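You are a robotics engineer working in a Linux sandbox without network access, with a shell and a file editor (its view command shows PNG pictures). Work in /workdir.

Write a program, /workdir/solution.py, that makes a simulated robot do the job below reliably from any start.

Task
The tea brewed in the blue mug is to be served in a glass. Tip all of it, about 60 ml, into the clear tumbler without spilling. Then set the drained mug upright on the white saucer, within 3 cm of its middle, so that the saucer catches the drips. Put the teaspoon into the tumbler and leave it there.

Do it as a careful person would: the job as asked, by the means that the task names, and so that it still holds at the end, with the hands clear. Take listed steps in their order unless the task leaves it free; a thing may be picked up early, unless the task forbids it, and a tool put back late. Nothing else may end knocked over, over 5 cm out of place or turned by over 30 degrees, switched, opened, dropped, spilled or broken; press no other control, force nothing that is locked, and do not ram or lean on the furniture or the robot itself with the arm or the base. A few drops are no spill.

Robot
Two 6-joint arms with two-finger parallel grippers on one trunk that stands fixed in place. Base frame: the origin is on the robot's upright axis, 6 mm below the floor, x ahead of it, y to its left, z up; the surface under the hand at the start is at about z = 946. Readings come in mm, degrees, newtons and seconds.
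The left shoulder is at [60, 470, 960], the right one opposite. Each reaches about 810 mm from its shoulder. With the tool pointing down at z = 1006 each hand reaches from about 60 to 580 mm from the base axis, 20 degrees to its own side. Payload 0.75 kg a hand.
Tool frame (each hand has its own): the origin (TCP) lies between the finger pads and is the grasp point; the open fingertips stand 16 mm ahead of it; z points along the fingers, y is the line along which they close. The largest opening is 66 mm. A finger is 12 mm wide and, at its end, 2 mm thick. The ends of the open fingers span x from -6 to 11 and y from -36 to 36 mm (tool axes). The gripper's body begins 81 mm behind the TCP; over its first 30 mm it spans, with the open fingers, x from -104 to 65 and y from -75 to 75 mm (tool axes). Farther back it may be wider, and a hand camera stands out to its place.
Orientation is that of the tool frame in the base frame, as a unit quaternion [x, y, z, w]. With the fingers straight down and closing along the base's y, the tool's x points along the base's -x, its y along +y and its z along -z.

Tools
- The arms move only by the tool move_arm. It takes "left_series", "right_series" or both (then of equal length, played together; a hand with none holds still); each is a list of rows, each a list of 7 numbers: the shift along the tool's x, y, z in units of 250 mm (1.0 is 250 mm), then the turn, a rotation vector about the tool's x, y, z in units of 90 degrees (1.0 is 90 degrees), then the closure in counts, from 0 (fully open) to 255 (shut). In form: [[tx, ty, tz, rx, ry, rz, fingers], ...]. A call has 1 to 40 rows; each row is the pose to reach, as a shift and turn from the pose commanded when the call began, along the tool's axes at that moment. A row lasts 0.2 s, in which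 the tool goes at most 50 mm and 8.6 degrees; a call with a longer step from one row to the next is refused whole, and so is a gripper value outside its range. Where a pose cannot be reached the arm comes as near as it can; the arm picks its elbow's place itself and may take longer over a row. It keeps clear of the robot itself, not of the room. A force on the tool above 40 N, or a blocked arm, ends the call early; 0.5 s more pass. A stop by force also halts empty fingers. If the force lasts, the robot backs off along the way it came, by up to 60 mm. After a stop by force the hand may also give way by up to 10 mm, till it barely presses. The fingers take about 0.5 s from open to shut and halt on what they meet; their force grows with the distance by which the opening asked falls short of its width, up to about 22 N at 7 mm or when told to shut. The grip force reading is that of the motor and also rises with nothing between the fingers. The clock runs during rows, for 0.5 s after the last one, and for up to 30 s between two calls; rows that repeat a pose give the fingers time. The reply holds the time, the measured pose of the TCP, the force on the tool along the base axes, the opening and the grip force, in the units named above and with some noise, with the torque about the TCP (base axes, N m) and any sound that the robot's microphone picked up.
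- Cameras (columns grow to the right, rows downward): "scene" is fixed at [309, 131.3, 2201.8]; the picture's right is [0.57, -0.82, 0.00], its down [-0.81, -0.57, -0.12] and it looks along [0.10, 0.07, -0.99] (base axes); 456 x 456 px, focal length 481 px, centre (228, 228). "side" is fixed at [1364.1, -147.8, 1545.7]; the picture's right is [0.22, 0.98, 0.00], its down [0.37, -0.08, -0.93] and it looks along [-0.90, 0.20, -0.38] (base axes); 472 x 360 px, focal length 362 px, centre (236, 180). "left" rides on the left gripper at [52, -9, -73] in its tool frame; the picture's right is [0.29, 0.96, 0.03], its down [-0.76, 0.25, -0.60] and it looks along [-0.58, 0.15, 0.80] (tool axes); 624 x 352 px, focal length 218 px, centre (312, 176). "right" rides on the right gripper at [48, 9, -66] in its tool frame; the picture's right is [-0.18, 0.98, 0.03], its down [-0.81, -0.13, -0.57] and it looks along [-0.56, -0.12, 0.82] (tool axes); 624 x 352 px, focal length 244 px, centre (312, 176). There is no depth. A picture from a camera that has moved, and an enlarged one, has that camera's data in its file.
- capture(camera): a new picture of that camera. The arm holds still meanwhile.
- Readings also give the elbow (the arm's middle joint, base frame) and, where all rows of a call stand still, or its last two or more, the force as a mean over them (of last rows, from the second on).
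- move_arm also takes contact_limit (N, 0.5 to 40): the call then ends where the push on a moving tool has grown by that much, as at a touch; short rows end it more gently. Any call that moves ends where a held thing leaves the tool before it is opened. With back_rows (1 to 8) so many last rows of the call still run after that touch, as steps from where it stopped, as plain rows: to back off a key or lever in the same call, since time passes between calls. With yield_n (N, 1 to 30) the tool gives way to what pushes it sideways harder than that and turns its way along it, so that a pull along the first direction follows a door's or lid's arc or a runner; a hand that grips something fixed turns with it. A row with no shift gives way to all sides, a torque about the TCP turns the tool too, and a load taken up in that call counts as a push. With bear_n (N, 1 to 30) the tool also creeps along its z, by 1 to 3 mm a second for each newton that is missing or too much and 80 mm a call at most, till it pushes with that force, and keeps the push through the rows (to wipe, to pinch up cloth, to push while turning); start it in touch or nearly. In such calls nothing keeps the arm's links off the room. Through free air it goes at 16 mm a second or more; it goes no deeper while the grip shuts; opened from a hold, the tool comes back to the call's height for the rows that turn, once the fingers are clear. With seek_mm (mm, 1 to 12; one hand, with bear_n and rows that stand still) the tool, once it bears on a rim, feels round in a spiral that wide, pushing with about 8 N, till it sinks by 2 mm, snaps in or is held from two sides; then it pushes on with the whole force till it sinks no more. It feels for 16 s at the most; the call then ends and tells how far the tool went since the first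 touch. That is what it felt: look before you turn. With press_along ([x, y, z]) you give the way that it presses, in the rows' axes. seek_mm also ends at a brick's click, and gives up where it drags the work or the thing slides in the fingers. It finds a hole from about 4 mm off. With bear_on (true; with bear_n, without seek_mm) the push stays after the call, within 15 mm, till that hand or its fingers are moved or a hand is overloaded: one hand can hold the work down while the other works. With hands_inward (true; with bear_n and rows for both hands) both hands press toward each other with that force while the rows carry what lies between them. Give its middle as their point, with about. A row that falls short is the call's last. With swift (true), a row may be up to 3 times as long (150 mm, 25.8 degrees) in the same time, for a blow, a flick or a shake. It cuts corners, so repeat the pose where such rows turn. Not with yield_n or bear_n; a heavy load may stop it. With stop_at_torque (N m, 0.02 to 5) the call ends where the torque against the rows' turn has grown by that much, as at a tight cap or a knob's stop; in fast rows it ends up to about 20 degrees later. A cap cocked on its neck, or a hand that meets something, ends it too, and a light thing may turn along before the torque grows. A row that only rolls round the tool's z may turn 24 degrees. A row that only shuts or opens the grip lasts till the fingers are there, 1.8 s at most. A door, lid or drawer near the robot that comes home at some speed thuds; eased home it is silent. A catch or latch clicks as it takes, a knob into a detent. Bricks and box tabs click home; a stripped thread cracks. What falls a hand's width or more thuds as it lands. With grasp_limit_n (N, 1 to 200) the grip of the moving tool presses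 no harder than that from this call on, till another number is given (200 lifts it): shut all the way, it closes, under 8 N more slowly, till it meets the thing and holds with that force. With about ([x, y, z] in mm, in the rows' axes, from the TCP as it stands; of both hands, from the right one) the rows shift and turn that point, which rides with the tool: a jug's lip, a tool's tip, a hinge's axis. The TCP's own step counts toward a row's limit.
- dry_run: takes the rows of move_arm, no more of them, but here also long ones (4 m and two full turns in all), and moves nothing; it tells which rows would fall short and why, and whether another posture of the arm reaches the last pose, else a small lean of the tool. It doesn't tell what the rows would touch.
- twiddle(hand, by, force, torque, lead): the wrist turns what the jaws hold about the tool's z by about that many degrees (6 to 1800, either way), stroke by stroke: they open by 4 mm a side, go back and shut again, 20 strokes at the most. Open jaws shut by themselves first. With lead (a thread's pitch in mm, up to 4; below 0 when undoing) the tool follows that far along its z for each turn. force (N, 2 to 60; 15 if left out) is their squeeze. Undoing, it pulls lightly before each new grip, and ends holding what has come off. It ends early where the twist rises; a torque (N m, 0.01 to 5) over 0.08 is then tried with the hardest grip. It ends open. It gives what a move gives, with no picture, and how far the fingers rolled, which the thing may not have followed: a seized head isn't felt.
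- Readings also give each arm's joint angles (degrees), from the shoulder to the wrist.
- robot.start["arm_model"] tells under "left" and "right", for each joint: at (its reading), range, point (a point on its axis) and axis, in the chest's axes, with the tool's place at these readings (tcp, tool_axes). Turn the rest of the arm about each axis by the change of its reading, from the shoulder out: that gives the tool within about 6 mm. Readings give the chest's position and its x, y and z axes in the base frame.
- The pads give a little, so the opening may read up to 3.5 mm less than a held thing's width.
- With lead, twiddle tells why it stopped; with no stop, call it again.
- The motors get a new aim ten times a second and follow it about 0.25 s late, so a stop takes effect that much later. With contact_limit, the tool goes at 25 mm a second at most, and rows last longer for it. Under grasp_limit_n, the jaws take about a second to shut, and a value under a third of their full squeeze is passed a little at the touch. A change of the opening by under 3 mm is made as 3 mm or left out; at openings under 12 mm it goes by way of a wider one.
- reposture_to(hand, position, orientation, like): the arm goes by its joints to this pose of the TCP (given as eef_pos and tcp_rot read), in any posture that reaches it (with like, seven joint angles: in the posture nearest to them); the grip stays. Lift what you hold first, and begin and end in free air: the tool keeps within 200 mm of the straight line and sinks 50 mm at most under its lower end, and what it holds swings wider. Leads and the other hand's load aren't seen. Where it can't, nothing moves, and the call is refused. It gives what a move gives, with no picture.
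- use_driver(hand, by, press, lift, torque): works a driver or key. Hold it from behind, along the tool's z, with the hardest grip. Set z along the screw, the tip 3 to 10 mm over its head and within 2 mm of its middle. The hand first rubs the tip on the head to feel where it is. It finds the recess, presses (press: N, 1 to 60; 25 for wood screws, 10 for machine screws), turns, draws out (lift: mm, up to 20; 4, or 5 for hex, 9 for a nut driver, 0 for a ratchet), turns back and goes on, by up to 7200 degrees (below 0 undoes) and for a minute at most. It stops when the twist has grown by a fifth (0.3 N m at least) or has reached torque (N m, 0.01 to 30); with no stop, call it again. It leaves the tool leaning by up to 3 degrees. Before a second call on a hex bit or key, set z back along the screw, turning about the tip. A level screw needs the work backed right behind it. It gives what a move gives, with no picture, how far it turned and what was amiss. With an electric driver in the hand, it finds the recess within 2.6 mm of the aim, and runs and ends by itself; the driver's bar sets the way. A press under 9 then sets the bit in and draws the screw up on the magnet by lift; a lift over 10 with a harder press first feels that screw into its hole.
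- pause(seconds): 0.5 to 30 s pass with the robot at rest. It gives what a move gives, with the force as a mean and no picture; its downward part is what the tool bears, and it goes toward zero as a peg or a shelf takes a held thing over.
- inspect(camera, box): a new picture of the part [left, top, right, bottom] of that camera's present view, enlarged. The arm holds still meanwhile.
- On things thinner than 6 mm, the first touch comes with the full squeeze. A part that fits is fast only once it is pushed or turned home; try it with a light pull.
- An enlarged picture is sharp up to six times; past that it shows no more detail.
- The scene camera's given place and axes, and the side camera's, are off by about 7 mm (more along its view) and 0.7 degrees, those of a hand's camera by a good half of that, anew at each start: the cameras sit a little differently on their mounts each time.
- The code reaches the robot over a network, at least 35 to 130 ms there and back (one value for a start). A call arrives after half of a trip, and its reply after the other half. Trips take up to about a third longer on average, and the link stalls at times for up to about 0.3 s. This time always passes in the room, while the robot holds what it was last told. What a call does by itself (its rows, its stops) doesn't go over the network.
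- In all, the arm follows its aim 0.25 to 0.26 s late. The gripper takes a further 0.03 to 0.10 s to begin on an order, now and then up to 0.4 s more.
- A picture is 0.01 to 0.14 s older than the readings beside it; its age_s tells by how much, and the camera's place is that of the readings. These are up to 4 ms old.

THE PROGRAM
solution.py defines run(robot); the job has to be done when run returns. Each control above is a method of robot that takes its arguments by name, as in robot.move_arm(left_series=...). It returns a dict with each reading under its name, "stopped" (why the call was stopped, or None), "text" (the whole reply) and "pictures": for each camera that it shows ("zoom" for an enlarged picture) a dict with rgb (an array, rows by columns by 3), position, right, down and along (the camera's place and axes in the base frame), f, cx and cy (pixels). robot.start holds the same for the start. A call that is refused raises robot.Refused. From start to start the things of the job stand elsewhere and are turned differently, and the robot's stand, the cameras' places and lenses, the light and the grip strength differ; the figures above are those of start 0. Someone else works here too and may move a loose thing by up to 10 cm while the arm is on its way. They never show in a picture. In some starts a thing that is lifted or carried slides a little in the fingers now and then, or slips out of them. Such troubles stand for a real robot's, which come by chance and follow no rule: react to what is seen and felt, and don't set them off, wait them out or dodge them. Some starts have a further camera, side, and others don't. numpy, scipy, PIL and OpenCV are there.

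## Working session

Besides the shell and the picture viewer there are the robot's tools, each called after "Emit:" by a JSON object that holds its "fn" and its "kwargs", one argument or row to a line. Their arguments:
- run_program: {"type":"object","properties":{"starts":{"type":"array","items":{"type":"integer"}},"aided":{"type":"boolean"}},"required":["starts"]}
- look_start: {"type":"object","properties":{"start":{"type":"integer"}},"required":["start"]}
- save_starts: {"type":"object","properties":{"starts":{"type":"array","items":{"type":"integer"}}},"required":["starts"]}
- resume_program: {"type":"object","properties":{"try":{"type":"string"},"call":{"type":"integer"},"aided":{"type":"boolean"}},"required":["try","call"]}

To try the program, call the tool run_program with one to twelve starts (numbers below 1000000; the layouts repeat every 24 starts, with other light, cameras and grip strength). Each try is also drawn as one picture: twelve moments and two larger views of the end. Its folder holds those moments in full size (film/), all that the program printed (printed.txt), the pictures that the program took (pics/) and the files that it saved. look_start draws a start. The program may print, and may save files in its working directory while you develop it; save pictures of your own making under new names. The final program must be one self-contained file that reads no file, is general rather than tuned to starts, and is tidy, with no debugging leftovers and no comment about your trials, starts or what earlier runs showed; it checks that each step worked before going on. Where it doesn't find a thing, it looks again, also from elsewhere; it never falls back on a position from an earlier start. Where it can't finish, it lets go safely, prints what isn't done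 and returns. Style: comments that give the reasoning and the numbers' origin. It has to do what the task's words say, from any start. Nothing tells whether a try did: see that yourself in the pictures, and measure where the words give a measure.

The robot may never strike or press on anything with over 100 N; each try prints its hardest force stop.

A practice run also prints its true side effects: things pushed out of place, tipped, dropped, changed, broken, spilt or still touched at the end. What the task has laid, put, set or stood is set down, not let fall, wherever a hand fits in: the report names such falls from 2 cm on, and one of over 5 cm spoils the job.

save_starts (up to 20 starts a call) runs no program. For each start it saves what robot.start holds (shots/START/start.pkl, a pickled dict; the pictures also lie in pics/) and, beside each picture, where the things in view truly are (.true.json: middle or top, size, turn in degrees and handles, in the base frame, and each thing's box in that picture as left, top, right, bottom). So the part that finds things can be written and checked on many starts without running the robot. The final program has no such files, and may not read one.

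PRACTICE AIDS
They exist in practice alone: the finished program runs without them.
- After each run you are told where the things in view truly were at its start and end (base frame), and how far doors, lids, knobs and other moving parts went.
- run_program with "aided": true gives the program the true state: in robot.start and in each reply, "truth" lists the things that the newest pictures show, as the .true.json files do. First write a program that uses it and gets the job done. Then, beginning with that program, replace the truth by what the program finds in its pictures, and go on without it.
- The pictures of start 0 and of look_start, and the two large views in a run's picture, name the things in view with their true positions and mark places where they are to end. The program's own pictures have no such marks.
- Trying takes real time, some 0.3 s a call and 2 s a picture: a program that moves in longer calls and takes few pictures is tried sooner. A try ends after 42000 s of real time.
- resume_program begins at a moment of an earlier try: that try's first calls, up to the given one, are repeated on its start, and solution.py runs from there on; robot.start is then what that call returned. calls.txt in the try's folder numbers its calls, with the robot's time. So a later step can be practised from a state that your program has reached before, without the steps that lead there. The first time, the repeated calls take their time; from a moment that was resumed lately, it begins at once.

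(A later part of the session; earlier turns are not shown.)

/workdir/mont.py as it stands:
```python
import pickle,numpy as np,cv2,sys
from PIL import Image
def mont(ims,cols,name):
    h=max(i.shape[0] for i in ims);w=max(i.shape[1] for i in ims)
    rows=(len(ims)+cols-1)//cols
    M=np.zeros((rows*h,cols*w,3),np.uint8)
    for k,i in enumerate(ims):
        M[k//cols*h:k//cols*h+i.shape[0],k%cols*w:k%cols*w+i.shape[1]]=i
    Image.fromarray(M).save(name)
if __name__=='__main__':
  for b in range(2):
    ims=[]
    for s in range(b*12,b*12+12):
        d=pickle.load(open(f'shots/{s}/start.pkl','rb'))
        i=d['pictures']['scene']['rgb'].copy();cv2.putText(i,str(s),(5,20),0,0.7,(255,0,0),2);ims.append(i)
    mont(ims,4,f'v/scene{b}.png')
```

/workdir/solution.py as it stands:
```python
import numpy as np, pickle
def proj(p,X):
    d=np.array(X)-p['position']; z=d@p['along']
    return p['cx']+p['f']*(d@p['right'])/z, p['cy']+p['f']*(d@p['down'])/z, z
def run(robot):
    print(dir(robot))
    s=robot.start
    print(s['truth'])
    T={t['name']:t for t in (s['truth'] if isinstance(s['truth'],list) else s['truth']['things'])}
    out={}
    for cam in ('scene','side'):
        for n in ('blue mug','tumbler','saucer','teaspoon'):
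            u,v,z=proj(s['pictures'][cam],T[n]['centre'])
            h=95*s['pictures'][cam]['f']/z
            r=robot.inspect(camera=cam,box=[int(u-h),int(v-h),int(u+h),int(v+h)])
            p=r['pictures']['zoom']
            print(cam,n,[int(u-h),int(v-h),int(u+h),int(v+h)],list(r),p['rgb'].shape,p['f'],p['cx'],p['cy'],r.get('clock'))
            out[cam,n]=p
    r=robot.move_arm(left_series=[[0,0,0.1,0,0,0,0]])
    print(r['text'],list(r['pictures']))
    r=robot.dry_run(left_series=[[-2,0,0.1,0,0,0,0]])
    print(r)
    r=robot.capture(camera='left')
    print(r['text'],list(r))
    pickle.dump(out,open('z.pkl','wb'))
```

Emit:
{"fn": "run_program", "kwargs": {
  "starts": [0],
  "aided": true
}}

```text
start 0: the program ran to its end; ended at 2 s after 11 calls; force stops 0; side effects: none; picture: runs/003_start0/film.png
truly, at the start (base frame, mm): blue mug middle [664.0, 326.0, 993.0], turned -98.0 degrees; tumbler middle [542.0, 256.0, 992.0], turned 122.0 degrees; saucer middle [340.0, 102.0, 956.0], turned -80.0 degrees; teaspoon middle [582.0, 553.0, 953.0], turned -98.0 degrees; bamboo trivet middle [413.0, -156.0, 950.0], turned -112.0 degrees
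truly, at the end (base frame, mm): blue mug middle [664.0, 326.0, 993.0], turned -98.0 degrees; tumbler middle [542.0, 256.0, 992.0], turned 122.0 degrees; saucer middle [340.0, 102.0, 956.0], turned -80.0 degrees; teaspoon middle [582.0, 553.0, 953.0], turned -98.0 degrees; bamboo trivet middle [413.0, -156.0, 950.0], turned -112.0 degrees
-350.8 -221.9 None
side tumbler [277, 207, 344, 274] ['stopped', 'text', '5.37 times; it has an f, cx and cy of its own', 'truth', 'pictures'] (360, 472, 3) 1945.6 -164.3 -145.1 None
side saucer [213, 195, 270, 252] ['stopped', 'text', '6.32 times; it has an f, cx and cy of its own', 'truth', 'pictures'] (360, 472, 3) 2286.9 201.3 -94.7 None
side teaspoon [377, 215, 441, 279] ['stopped', 'text', '5.62 times; it has an f, cx and cy of its own', 'truth', 'pictures'] (360, 472, 3) 2036.8 -737.1 -196.9 None
clock: 1.7
left_eef_pos: [303.1, 470.1, 1132.2]
left_tcp_rot: [0.001, 1.0, 0.001, -0.011]
left_ft_force: [12.6, -0.7, 8.8]
left_ft_torque: [0.08, 0.29, 0.05]
left_grip_width: 66.0
left_grasp_force: 0.0
left_joint angles: [0.0, -19.5, 0.0, 96.2, -0.1, 104.7, -0.1]
left_elbow: [15.8, 470.0, 1262.9]
right_eef_pos: [300.3, -469.5, 1158.1]
right_tcp_rot: [-0.002, 1.0, 0.001, -0.004]
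right_ft_force: [1.2, 0.7, 0.8]
right_ft_torque: [0.07, 0.06, 0.02]
right_grip_width: 66.0
right_grasp_force: 0.1
right_joint angles: [0.0, -19.3, 0.0, 90.9, 0.1, 108.8, -0.2]
right_elbow: [16.9, -469.9, 1262.9]
left joints allow a turn about the tool's z of: [170.0, -170.0]
chest position: [-0.2, -0.1, 959.9]
chest axes: [[1.0, 0.0, 0.0], [0.0, 1.0, 0.0], [0.0, 0.0, 1.0]] []
{'stopped': None, 'text': 'left hand would fall short: row 1 (row 1: joint 5 at its end (1 is at the shoulder); short by 252.0 mm and 0.0 degrees; no clear posture reaches the last pose from here)', 'left hand would fall short': 'row 1 (row 1: joint 5 at its end (1 is at the shoulder); short by 252.0 mm and 0.0 degrees; no clear posture reaches the last pose from here)', 'truth': [{'name': 'blue mug', 'centre': [664.0, 326.0, 993.0], 'size': [116.0, 78.0, 95.0], 'yaw': -98.0, 'tilt': 0, 'foot_top_z': [946.0, 1041.0], 'handles': [[657.0, 272.0, 1001.0]]}, {'name': 'tumbler', 'centre': [542.0, 256.0, 992.0], 'size': [80.0, 78.0, 92.0], 'yaw': 122.0, 'tilt': 0, 'foot_top_z': [946.0, 1038.0]}, {'name': 'saucer', 'centre': [340.0, 102.0, 956.0], 'size': [150.0, 148.0, 20.0], 'yaw': -80.0, 'tilt': 0, 'foot_top_z': [946.0, 966.0]}, {'name': 'teaspoon', 'centre': [582.0, 553.0, 953.0], 'size': [140.0, 29.0, 14.0], 'yaw': -98.0, 'tilt': 0, 'foot_top_z': [946.0, 960.0], 'handles': [[584.0, 572.0, 952.0]]}, {'name': 'bamboo trivet', 'centre': [413.0, -156.0, 950.0], 'size': [153.0, 153.0, 8.0], 'yaw': -112.0, 'tilt': 0, 'foot_top_z': [946.0, 954.0]}], 'pictures': {}}
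taken ['stopped', 'text', 'taken', 'truth', 'pictures']
```

```bash
cd /workdir && ls -R runs/003_start0 | head -50; head -c 600 runs/003_start0/printed.txt; echo; grep '^scene' runs/003_start0/printed.txt; cat runs/003_start0/calls.txt; python3 -c "
import pickle
from mont import mont
o=pickle.load(open('runs/003_start0/z.pkl','rb'))
mont([p['rgb'] for p in o.values()],4,'v/z.png')"
```

```text
runs/003_start0:
calls.txt
film
film.png
pics
printed.txt
solution.py
z.pkl

runs/003_start0/film:
00_0s.png
01_0s.png
02_0s.png
03_0s.png
04_0s.png
05_0s.png
06_2s.png
07_2s.png
08_2s.png
09_2s.png
10_2s.png
11_2s.png

runs/003_start0/pics:
000_left.json
000_left.png
000_right.json
000_right.png
000_scene.json
000_scene.png
000_side.json
000_side.png
001_zoom.json
001_zoom.png
002_zoom.json
002_zoom.png
003_zoom.json
003_zoom.png
004_zoom.json
004_zoom.png
005_zoom.json
005_zoom.png
006_zoom.json
006_zoom.png
007_zoom.json
007_zoom.png
008_zoom.json
008_zoom.png
011_left.json
011_left.png
['Refused', '__class__', '__copy__', '__deepcopy__', '__delattr__', '__dict__', '__dir__', '__doc__', '__eq__', '__firstlineno__', '__format__', '__ge__', '__getattr__', '__getattribute__', '__getstate__', '__gt__', '__hash__', '__init__', '__init_subclass__', '__le__', '__lt__', '__module__', '__ne__', '__new__', '__reduce__', '__reduce_ex__', '__repr__', '__setattr__', '__sizeof__', '__static_attributes__', '__str__', '__subclasshook__', '__weakref__', '_answer', '_n', 'start']
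[{'name': 'blue mug', 'centre': [664.0, 326.0, 993.0], 'size': [116.0, 78.0, 95.0], 'yaw': -98.0, 'tilt': 0, 'foot_
scene blue mug [208, 95, 281, 168] ['stopped', 'text', '6.25 times; it has an f, cx and cy of its own', 'truth', 'pictures'] (456, 456, 3) 3002.6 124.9 830.8 None
scene tumbler [203, 148, 277, 222] ['stopped', 'text', '6.16 times; it has an f, cx and cy of its own', 'truth', 'pictures'] (456, 456, 3) 2962.1 154.1 493.0 None
scene saucer [207, 247, 281, 321] ['stopped', 'text', '6.16 times; it has an f, cx and cy of its own', 'truth', 'pictures'] (456, 456, 3) 2962.1 129.4 -117.1 None
scene teaspoon [122, 79, 192, 149] ['stopped', 'text', '6.51 times; it has an f, cx and cy of its own', 'truth', 'pictures'] (456, 456, 3) 3131.3 690.5 970.6 None
1 0.1 s inspect
2 0.2 s inspect
3 0.3 s inspect
4 0.4 s inspect
5 0.6 s inspect
6 0.7 s inspect
7 0.8 s inspect
8 0.9 s inspect
9 1.7 s move_arm
10 1.8 s dry_run
11 1.9 s capture
```

View /workdir/v/z.png

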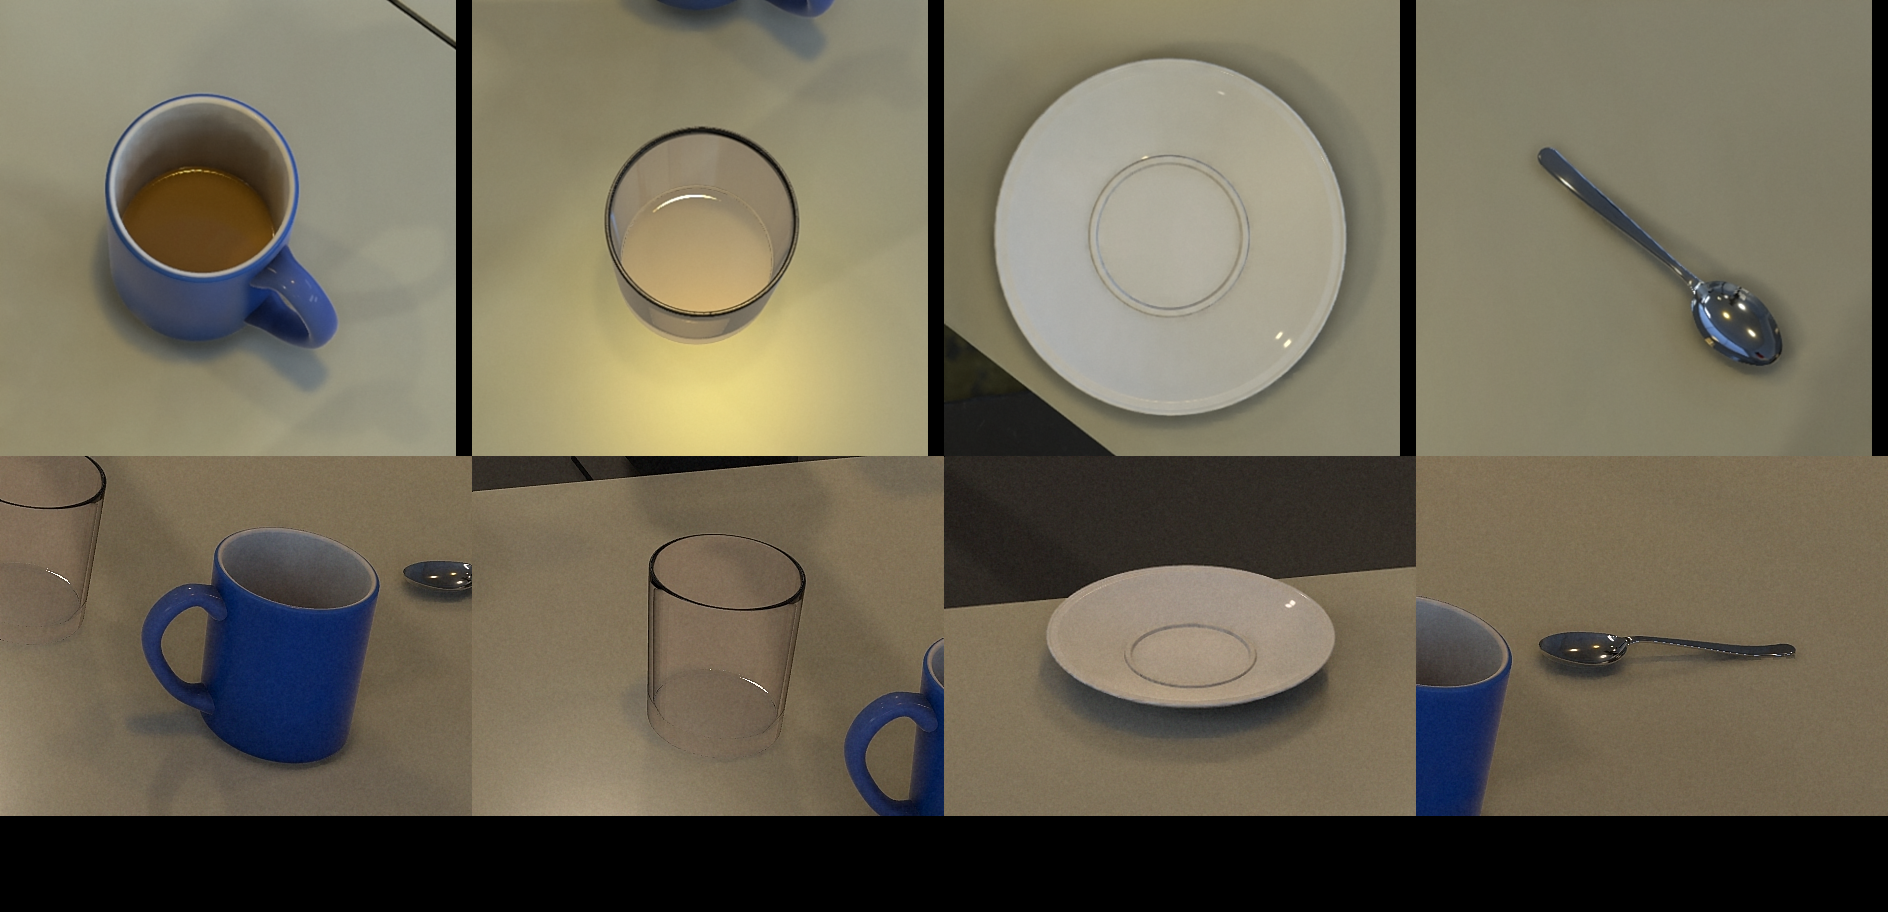

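```bash
cd /workdir && cat > m1.py <<'E'
import pickle,numpy as np,cv2
o=pickle.load(open('runs/003_start0/z.pkl','rb'))
def ray(p,u,v): return p['along']+p['right']*(u-p['cx'])/p['f']+p['down']*(v-p['cy'])/p['f']
def bp(p,u,v,z):
    d=ray(p,u,v);return p['position']+d*(z-p['position'][2])/d[2]
m=o['scene','blue mug']
print('mug',bp(m,202.5,186,1041),np.linalg.norm(bp(m,106,186,1041)-bp(m,299,186,1041)))
t=o['scene','tumbler']
print('tum',bp(t,230,222,1038),np.linalg.norm(bp(t,133,222,1038)-bp(t,327,222,1038)))
s=o['scene','saucer']
print('sau',bp(s,226.5,236,966),np.linalg.norm(bp(s,51,236,966)-bp(s,402,236,966)))
s=o['scene','teaspoon']
print('sp',bp(s,125,150,950),bp(s,360,360,955))
# rectify the side views onto the upright plane through the thing
def rect(p,c,yaw,ext=(-90,90,-20,120),k=5):
    a=np.array([np.cos(np.radians(yaw)),np.sin(np.radians(yaw)),0])
    xs=np.arange(ext[0],ext[1],1/k);zs=np.arange(ext[3],ext[2],-1/k)
    X=np.array(c)+xs[None,:,None]*a+zs[:,None,None]*np.array([0,0,1.])
    d=X-p['position'];z=d@p['along']
    im=cv2.remap(p['rgb'],(p['cx']+p['f']*(d@p['right'])/z).astype('f4'),(p['cy']+p['f']*(d@p['down'])/z).astype('f4'),cv2.INTER_CUBIC)
    im=np.clip(im*1.5,0,255).astype('u1')
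    im[::10*k]//=2;im[:,::10*k]//=2
    return im
from mont import mont
mont([rect(o['side','blue mug'],[664,326,946],-98),rect(o['side','teaspoon'],[582,553,946],-98)],2,'v/a.png')
E
python3 m1.py
```

```text
mug [ 659.50615276  338.05012759 1041.        ] 77.2779703917014
tum [ 535.76243805  252.50142696 1038.        ] 77.70980473314593
sau [338.16078608 102.61195822 966.        ] 145.4111564975334
sp [585.40611656 611.50656947 950.        ] [566.96123226 477.1384048  955.        ]
```

View /workdir/v/a.png

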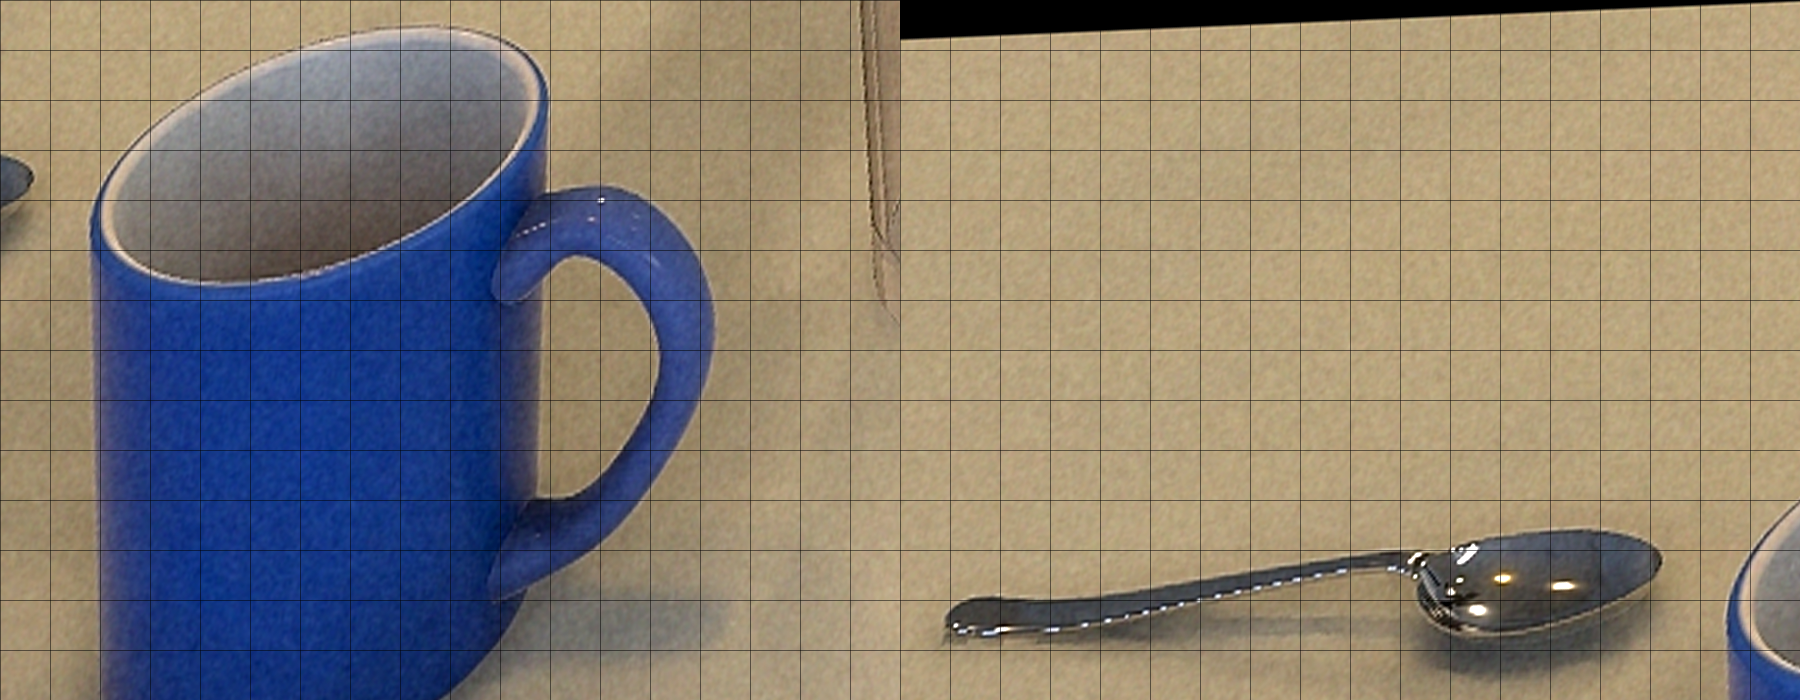

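```bash
cd /workdir
cat > lib0.py <<'E'
import numpy as np, pickle
from scipy.spatial.transform import Rotation as Rot, Slerp
UP=np.array([0,0,1.])
def Rx(a): return Rot.from_euler('x',a,degrees=True).as_matrix()
def Ry(a): return Rot.from_euler('y',a,degrees=True).as_matrix()
def Rz(a): return Rot.from_euler('z',a,degrees=True).as_matrix()
def Rv(v): return Rot.from_rotvec(v,degrees=True).as_matrix()
def rv(R): return Rot.from_matrix(R).as_rotvec(degrees=True)
def hd(a): return np.array([np.cos(np.radians(a)),np.sin(np.radians(a)),0])
def proj(p,X):
    d=np.array(X)-p['position']; z=d@p['along']
    return p['cx']+p['f']*(d@p['right'])/z, p['cy']+p['f']*(d@p['down'])/z, z
LOG=[]
class Arm:
    def __init__(s,robot,side):
        s.robot,s.side=robot,side
        s.take(robot.start); s.p,s.R=s.mp.copy(),s.mR.copy(); s.g=0
        s.sh=np.array([60,470 if side=='left' else -470,960.])
    def take(s,r):
        s.r=r; s.mp=np.array(r[s.side+'_eef_pos']); s.mR=Rot.from_quat(r[s.side+'_tcp_rot']).as_matrix()
    def show(s,tag=''):
        r=s.r;k=s.side
        print(tag,'t',r['clock'],'cmd',s.p.round(1),'err',(s.mp-s.p).round(1),rv(s.mR@s.R.T).round(1),'F',r[k+'_ft_force'],'w',r[k+'_grip_width'],r[k+'_grasp_force'],'q',r[k+'_joint angles'],r['stopped'] or '',r.get('sound',''))
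    def path(s,poses,g=None,step=25,turn=5,hold=0,**kw):
        if g is not None: s.g=g
        out=[];p0,R0=s.p,s.R
        for p,R in poses:
            w=rv(R0.T@R);n=max(1,int(np.ceil(max(np.linalg.norm(p-p0)/step,np.linalg.norm(w)/turn))))
            out+=[(p0+(p-p0)*i/n,R0@Rv(w*i/n)) for i in range(1,n+1)];p0,R0=p,R
        out+=[out[-1]]*hold
        while out:
            ch,out=out[:30],out[30:]
            rows=[[*(s.R.T@(p-s.p)/250).tolist(),*(rv(s.R.T@R)/90).tolist(),int(s.g)] for p,R in ch]
            r=s.robot.move_arm(**{s.side+'_series':rows},**kw); s.take(r)
            s.p,s.R=ch[-1]
            if r['stopped']:
                print('STOP',r['text']); s.p,s.R=s.mp.copy(),s.mR.copy(); return False
        return True
    def to(s,p,R=None,**kw): return s.path([(np.array(p,float),s.R if R is None else R)],**kw)
    def grip(s,g,**kw): return s.path([(s.p,s.R)],g=g,**kw)
    def snap(s,tag,cams=('scene','side'),at=None,half=130,hand=True):
        e=dict(tag=tag,side=s.side,r={k:v for k,v in s.r.items() if k!='pictures'},cmd=(s.p,s.R),pics={})
        for cam in cams:
            P=s.robot.start['pictures'][cam] if cam in s.robot.start['pictures'] else CAMS[cam]
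            u,v,z=proj(P,s.mp if at is None else at);h=half*P['f']/z
            H,W=P['rgb'].shape[:2]
            r=s.robot.inspect(camera=cam,box=[max(0,int(u-h)),max(0,int(v-h)),min(W,int(u+h)),min(H,int(v+h))]);e['pics'][cam]=r['pictures']['zoom']
        if hand:
            r2=s.robot.capture(camera=s.side);e['pics']['hand']=r2['pictures'][s.side]
            if not cams: r=r2
        e['truth']={t['name']:t for t in r.get('truth',[])}
        LOG.append(e);pickle.dump(LOG,open('log.pkl','wb'))
        s.show(tag)
        for n in ('blue mug',):
            t=e['truth'].get(n)
            if t: print('      ',n,t['centre'],'yaw',t['yaw'],'tilt',t['tilt'],t['foot_top_z'],t['handles'],{k:v for k,v in t.items() if k not in('centre','yaw','tilt','foot_top_z','handles','name','box','size')})
def cnt(w): return int(round(255*(1-w/66)))
E
cat > e1.py <<'E'
def run(robot):
    T={t['name']:t for t in robot.start['truth']}
    m=T['blue mug'];z0=m['foot_top_z'][0]
    c=np.array(m['centre'])-19*hd(m['yaw']);c[2]=z0
    A=Arm(robot,'left' if c[1]>-20 else 'right')
    b=np.degrees(np.arctan2(*(c-A.sh)[1::-1]))
    A.snap('start')
    A.grip(128);A.snap('half')
    A.grip(255);A.snap('shut')
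    pitch=45
    R=Rz(b-3.4)@Ry(90+pitch)
    g=c+37*hd(b-3.4-90)+UP*(95-12)
    A.to(g+UP*120,R,g=cnt(40));A.snap('above')
    A.to(g+UP*40,R);A.snap('near')
    A.to(A.p+(g+UP*40-A.mp));A.show('corr')
    A.to(A.p-UP*40,step=8);A.snap('at')
    A.grip(255);A.snap('gripped')
    A.to(A.p+UP*50,step=8);A.snap('lifted')
    p,R=A.p,A.R
    for t in (25,50):
        A.to(p+UP*t,Rv(-hd(b)*t)@R);A.snap('tilt%d'%t)
    A.to(p,R);A.to(p-UP*45,step=8);A.snap('down')
    A.grip(cnt(40));A.to(A.p+UP*80,step=10);A.show('end')
E
cat lib0.py e1.py > solution.py
cat > showlog.py <<'E'
import pickle,sys,glob,cv2,numpy as np
from mont import mont
d=sorted(glob.glob('runs/*'))[-1] if sys.argv[1]=='-' else glob.glob('runs/%03d_*'%int(sys.argv[1]))[0]
L=pickle.load(open(d+'/log.pkl','rb'))
tags=sys.argv[2:]
rows=[]
for e in L:
    if tags and e['tag'] not in tags: continue
    ims=[cv2.resize(p['rgb'],None,fx=300/p['rgb'].shape[0],fy=300/p['rgb'].shape[0],interpolation=cv2.INTER_AREA) for p in e['pics'].values()]
    r=np.hstack(ims);r=(255*(r/255.)**.75).astype('u1');cv2.putText(r,e['tag'],(5,20),0,0.7,(255,0,0),2);rows.append(r)
mont(rows,1,'v/a.png')
E
```

```text
(no output)
```

Emit:
{"fn": "run_program", "kwargs": {
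  "starts": [3],
  "aided": true
}}

```text
start 3: the program ran to its end; ended at 25 s after 47 calls; force stops 0; side effects: none; picture: runs/004_start3/film.png
truly, at the start (base frame, mm): blue mug middle [598.0, 223.0, 993.0], turned -79.0 degrees; tumbler middle [585.0, 419.0, 992.0], turned 170.0 degrees; saucer middle [442.0, 167.0, 956.0], turned 92.0 degrees; teaspoon middle [569.0, 626.0, 953.0], turned 167.0 degrees; bamboo trivet middle [529.0, -150.0, 950.0], turned -40.0 degrees
truly, at the end (base frame, mm): blue mug middle [610.0, 216.0, 993.0], turned -89.0 degrees; tumbler middle [585.0, 419.0, 992.0], turned 170.0 degrees; saucer middle [442.0, 167.0, 956.0], turned 92.0 degrees; teaspoon middle [569.0, 626.0, 953.0], turned 167.0 degrees; near cable flap middle [865.0, 401.0, 943.0], turned to -0.0 degrees (shut 0.0, open 100.0); bamboo trivet middle [529.0, -150.0, 950.0], turned -40.0 degrees; paper napkin middle [825.0, -112.0, 946.0], its own corners [[709.0, -49.0, 947.0], [709.0, -174.0, 946.0], [941.0, -175.0, 946.0], [941.0, -50.0, 946.0]], 100% lying open; far cable flap middle [944.0, 411.0, 943.0], turned to -0.0 degrees (shut 0.0, open 100.0)
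truly, parts that move: near cable flap turns from 0 (shut) to 100 (open) degrees: -0 at the start, -0 to -0 on the way, -0 at the end; far cable flap turns from 0 (shut) to 100 (open) degrees: -0 at the start, -0 to -0 on the way, -0 at the end
 -1.7, -1.7] w 0.0 24.5 q [0.0, -19.3, 0.0, 90.9, 0.1, 108.8, 0.1]  
       blue mug [598.0, 223.0, 993.0] yaw -79.0 tilt 0 [946.0, 1041.0] [[608.0, 171.0, 1001.0]] {}
above t 6.2 cmd [ 577.8  208.5 1149. ] err [-2.2  2.9 -3. ] [0.7 1.  0.3] F [-16.4, 8.0, -7.4] w 40.0 0.1 q [26.9, 17.0, 0.0, 61.3, -0.7, 57.9, 0.7]  
       blue mug [598.0, 223.0, 993.0] yaw -79.0 tilt 0 [946.0, 1041.0] [[608.0, 171.0, 1001.0]] {}
near t 7.8 cmd [ 577.8  208.5 1069. ] err [  2.3  -0.3 -12.3] [1.2 1.6 0.2] F [13.7, -5.4, 4.6] w 40.0 0.0 q [26.9, 17.5, 0.0, 77.4, -0.9, 42.0, 0.8]  
       blue mug [598.0, 223.0, 993.0] yaw -79.0 tilt 0 [946.0, 1041.0] [[608.0, 171.0, 1001.0]] {}
corr t 8.8 cmd [ 575.6  208.9 1081.3] err [  2.7  -0.5 -24.9] [1.5 2.3 0.1] F [1.8, 0.3, -8.5] w 40.0 0.1 q [27.0, 17.5, 0.0, 77.0, -0.9, 43.3, 0.8]  
at t 10.3 cmd [ 575.6  208.9 1041.3] err [  2.2   0.  -10.4] [1.  1.4 0.2] F [11.5, -4.9, 4.4] w 40.0 0.1 q [27.0, 17.6, 0.0, 82.4, -1.0, 36.8, 0.9]  
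       blue mug [598.0, 223.0, 993.0] yaw -79.0 tilt 0 [946.0, 1041.0] [[608.0, 171.0, 1001.0]] {}
gripped t 11.5 cmd [ 575.6  208.9 1041.3] err [ 2.2 -0.7 -9.8] [0.7 1.2 0.3] F [11.7, -7.3, 5.2] w 9.9 30.8 q [27.0, 17.5, 0.0, 82.4, -1.0, 36.5, 1.3]  
       blue mug [597.0, 227.0, 995.0] yaw -70.0 tilt 3 [945.0, 1045.0] [[615.0, 177.0, 1003.0]] {}
lifted t 13.6 cmd [ 575.6  208.9 1091.3] err [  1.7  -2.4 -25.8] [1.2 2.6 0.1] F [-2.9, 2.1, -11.9] w 6.2 30.9 q [27.1, 17.4, 0.0, 75.5, -0.6, 45.0, 0.9]  
       blue mug [604.0, 222.0, 1029.0] yaw -83.0 tilt 12 [971.0, 1088.0] [[608.0, 169.0, 1041.0]] {}
tilt25 t 15.4 cmd [ 575.6  208.9 1116.3] err [  2.9  -1.8 -22.5] [ 1.4  2.1 -0.1] F [-1.9, 0.0, -8.8] w 6.0 31.0 q [19.5, 17.3, 0.0, 73.4, 30.0, 48.5, -8.1]  
       blue mug [598.0, 205.0, 1052.0] yaw -79.0 tilt 26 [983.0, 1122.0] [[607.0, 161.0, 1083.0]] {}
tilt50 t 17.3 cmd [ 575.6  208.9 1141.3] err [ 2.  -0.7 -7.3] [ 1.   0.2 -0.2] F [3.2, -2.8, 1.3] w 6.0 31.1 q [13.4, 17.3, 0.0, 74.1, 57.7, 52.9, -13.1]  
       blue mug [591.0, 189.0, 1095.0] yaw -68.0 tilt 50 [1014.0, 1177.0] [[605.0, 161.0, 1139.0]] {}
down t 22.0 cmd [ 575.6  208.9 1046.3] err [ 2.  -0.6 -8.3] [0.8 1.  0.2] F [13.6, -6.3, 7.9] w 5.5 31.3 q [27.0, 17.2, 0.0, 81.8, -1.0, 37.2, 1.1]  
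       blue mug [608.0, 222.0, 1002.0] yaw -84.0 tilt 17 [940.0, 1065.0] [[611.0, 170.0, 1016.0]] {}
end t 25.3 cmd [ 575.6  208.9 1126.3] err [  2.1  -1.  -15.3] [0.9 1.4 0.1] F [-6.5, 1.8, -8.6] w 40.3 0.1 q [27.1, 16.9, 0.0, 68.0, -0.8, 51.7, 0.8]
```

```bash
cd /workdir && python3 showlog.py - shut above at lifted tilt50
```

```text
(no output)
```

View /workdir/v/a.png

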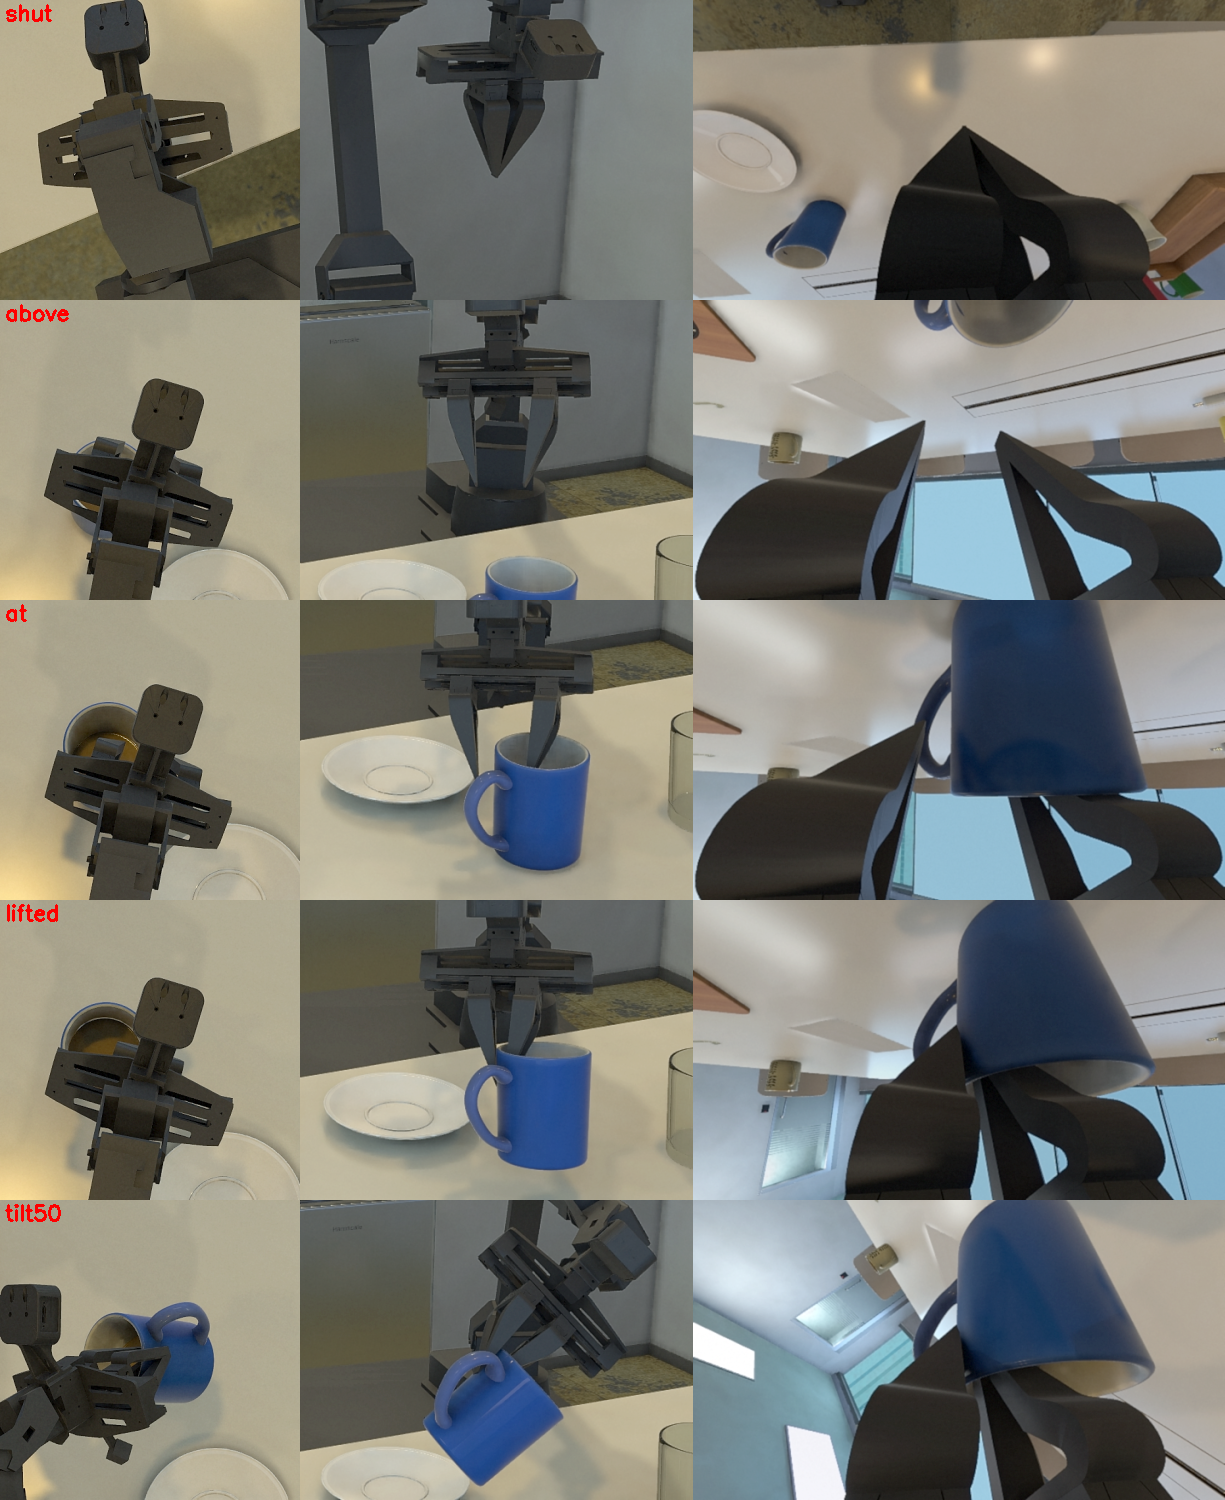

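```bash
cd /workdir && cat > kin0.py <<'E'
L1,L2,L3,KN=305.9,300.0,200.0,11.23
def fk(q,sh):
    B=Rz(q[0]);a=np.radians(q[1]+KN);b=np.radians(q[1]+q[2])
    w=sh+B@np.array([L1*np.sin(a)+L2*np.sin(b),0,L1*np.cos(a)+L2*np.cos(b)])
    R=B@Ry(q[1]+q[2])@Rz(q[3])@Ry(q[4])@Rz(q[5])
    return w+L3*R[:,2],R
def ik(p,R,sh,like=None):
    w=p-L3*R[:,2]-sh;r=np.hypot(w[0],w[1]);d=np.linalg.norm(w)
    c=(d*d-L1*L1-L2*L2)/(2*L1*L2)
    if abs(c)>1: return None
    bend=np.arccos(c);a=np.arctan2(r,w[2])-np.arctan2(L2*np.sin(bend),L1+L2*np.cos(bend))
    q=[np.degrees(np.arctan2(w[1],w[0])),np.degrees(a)-KN,np.degrees(bend)+KN]
    M=(Rz(q[0])@Ry(q[1]+q[2])).T@R
    q5=np.degrees(np.arccos(np.clip(M[2,2],-1,1)));q4=np.degrees(np.arctan2(M[1,2],M[0,2]));q6=np.degrees(np.arctan2(M[2,1],-M[2,0]))
    A=np.array(q+[q4,q5,q6]);B=np.array(q+[q4-180*np.sign(q4),-q5,q6-180*np.sign(q6)])
    if like is None: return A
    return A if np.abs(A-like).sum()<np.abs(B-like).sum() else B
def qread(r,side):
    return np.array(r[side+'_joint angles'])[[0,1,3,4,5,6]]*(np.array([-1,1,1,-1,1,-1]) if side=='left' else 1)
E
cat lib0.py kin0.py > dev0.py; python3 -c "
from dev0 import *
np.set_printoptions(suppress=True,linewidth=200)
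for e in pickle.load(open('runs/004_start3/log.pkl','rb')):
    sh=np.array([60,470,960.]);q=qread(e['r'],'left');qc=ik(*e['cmd'],sh,q)
    print(e['tag'].ljust(8),q,(q-qc).round(2),(fk(q,sh)[0]-e['r']['left_eef_pos']).round(1),e['r']['left_grip_width'])
"
```

```text
start    [ -0.  -19.3  90.8  -0.  108.8  -0.1] [-0.    0.01 -0.06  0.    0.01  0.13] [0.1 0.  0.3] 66.0
half     [ -0.  -19.3  90.9  -0.  108.8  -0.1] [-0.    0.01  0.04  0.    0.01  0.13] [-0.1  0.  -0.2] 33.0
shut     [ -0.  -19.3  90.9  -0.1 108.8  -0.1] [-0.    0.01  0.04 -0.1   0.01  0.13] [-0.1 -0.2 -0.2] 0.0
above    [-26.9  17.   61.3   0.7  57.9  -0.7] [-0.03 -0.06  0.1   0.42  1.16 -0.31] [-0.2 -0.6  0. ] 40.0
near     [-26.9  17.5  77.4   0.9  42.   -0.8] [-0.03  1.6  -0.88  0.54  1.17 -0.29] [ 0.4  0.1 -0.1] 40.0
at       [-27.   17.6  82.4   1.   36.8  -0.9] [-0.04  1.48 -0.88  0.48  1.2  -0.18] [-0.2 -0.3 -0.8] 40.0
gripped  [-27.   17.5  82.4   1.   36.5  -1.3] [-0.04  1.38 -0.88  0.48  0.9  -0.58] [0.4 0.1 0.3] 9.9
lifted   [-27.1  17.4  75.5   0.6  45.   -0.9] [-0.14  2.13  0.58  0.17  0.19 -0.3 ] [-0.1  0.5 -0.6] 6.2
tilt25   [-19.5  17.3  73.4 -30.   48.5   8.1] [-0.29  2.    0.09  1.01  0.25 -0.44] [ 0.4 -0.3 -0. ] 6.0
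tilt50   [-13.4  17.3  74.1 -57.7  52.9  13.1] [-0.19  0.83 -0.39  1.14  0.08 -0.1 ] [ 0.3 -0.2 -0.7] 6.0
down     [-27.   17.2  81.8   1.   37.2  -1.1] [-0.04  1.23 -0.74  0.5   0.7  -0.39] [ 0.5  0.1 -0.3] 5.5
```

```bash
cd /workdir && cat > e2.py <<'E'
def run(robot):
    out=[]
    for side in ('left','right'):
        A=Arm(robot,side)
        q0=np.array([0,15,45,0,50,0.])
        A.to(*fk(q0,A.sh))
        def st(q,**k):
            A.to(*fk(q,A.sh),**k);out.append((side,q.copy(),qread(A.r,side),A.mp,A.mR,A.r[side+'_ft_force']))
        st(q0)
        for d in [4,4.5,5,5.5,6,5.5,5,4.5,4,3.5,3,2.5,2,1.5,1,0.5,0,0,0,0.5,1,1.5,2,2.5,3,3.5,4,4.5,-4,4,-4,-4]:
            st(q0+d*np.array([1,1,-1,1,1,1]))
        r=robot.pause(seconds=10);A.take(r);st(q0-4*np.array([1,1,-1,1,1,1]))
        for d in (4,-4): st(q0+d*np.array([1,1,-1,1,1,1]),step=5,turn=1)
    pickle.dump(out,open('j.pkl','wb'))
E
cat lib0.py kin0.py e2.py > solution.py
```

```text
(no output)
```

Emit:
{"fn": "run_program", "kwargs": {
  "starts": [3,5],
  "aided": true
}}

```text
start 3: the program ran to its end; ended at 110 s after 76 calls; force stops 0; side effects: none; picture: runs/005_start3/film.png
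truly, at the start (base frame, mm): blue mug middle [598.0, 223.0, 993.0], turned -79.0 degrees; tumbler middle [585.0, 419.0, 992.0], turned 170.0 degrees; saucer middle [442.0, 167.0, 956.0], turned 92.0 degrees; teaspoon middle [569.0, 626.0, 953.0], turned 167.0 degrees; bamboo trivet middle [529.0, -150.0, 950.0], turned -40.0 degrees
truly, at the end (base frame, mm): blue mug middle [598.0, 223.0, 993.0], turned -79.0 degrees; tumbler middle [585.0, 419.0, 992.0], turned 170.0 degrees; saucer middle [442.0, 167.0, 956.0], turned 92.0 degrees; teaspoon middle [569.0, 626.0, 953.0], turned 167.0 degrees; near cable flap middle [865.0, 401.0, 943.0], turned to -0.0 degrees (shut 0.0, open 100.0)
truly, parts that move: near cable flap turns from 0 (shut) to 100 (open) degrees: -0 at the start, -0 to -0 on the way, -0 at the end; far cable flap turns from 0 (shut) to 100 (open) degrees: -0 at the start, -0 to -0 on the way, -0 at the end

start 5: the program ran to its end; ended at 112 s after 76 calls; force stops 0; side effects: none; picture: runs/005_start5/film.png
truly, at the start (base frame, mm): blue mug middle [570.0, -159.0, 979.0], turned -81.0 degrees; tumbler middle [478.0, 63.0, 978.0], turned -84.0 degrees; saucer middle [348.0, -276.0, 942.0], turned 61.0 degrees; teaspoon middle [587.0, 241.0, 939.0], turned -168.0 degrees; bamboo trivet middle [469.0, -488.0, 936.0], turned -56.0 degrees; milk jug middle [652.0, 490.0, 982.0], turned 77.0 degrees
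truly, at the end (base frame, mm): blue mug middle [570.0, -159.0, 979.0], turned -81.0 degrees; tumbler middle [478.0, 63.0, 978.0], turned -84.0 degrees; saucer middle [348.0, -276.0, 942.0], turned 61.0 degrees; teaspoon middle [587.0, 241.0, 939.0], turned -168.0 degrees; sugar bowl lid middle [764.0, 400.0, 1008.0], turned -77.0 degrees; milk jug middle [652.0, 490.0, 982.0], turned 77.0 degrees; vacuum flask middle [885.0, 457.0, 1058.0], turned -130.0 degrees; sugar bowl middle [764.0, 400.0, 964.0], turned -77.0 degrees; paper napkin middle [744.0, -547.0, 932.0], its own corners [[638.0, -469.0, 933.0], [620.0, -592.0, 932.0], [849.0, -625.0, 932.0], [867.0, -502.0, 932.0]], 100% lying open; bamboo trivet middle [469.0, -488.0, 936.0], turned -56.0 degrees
```

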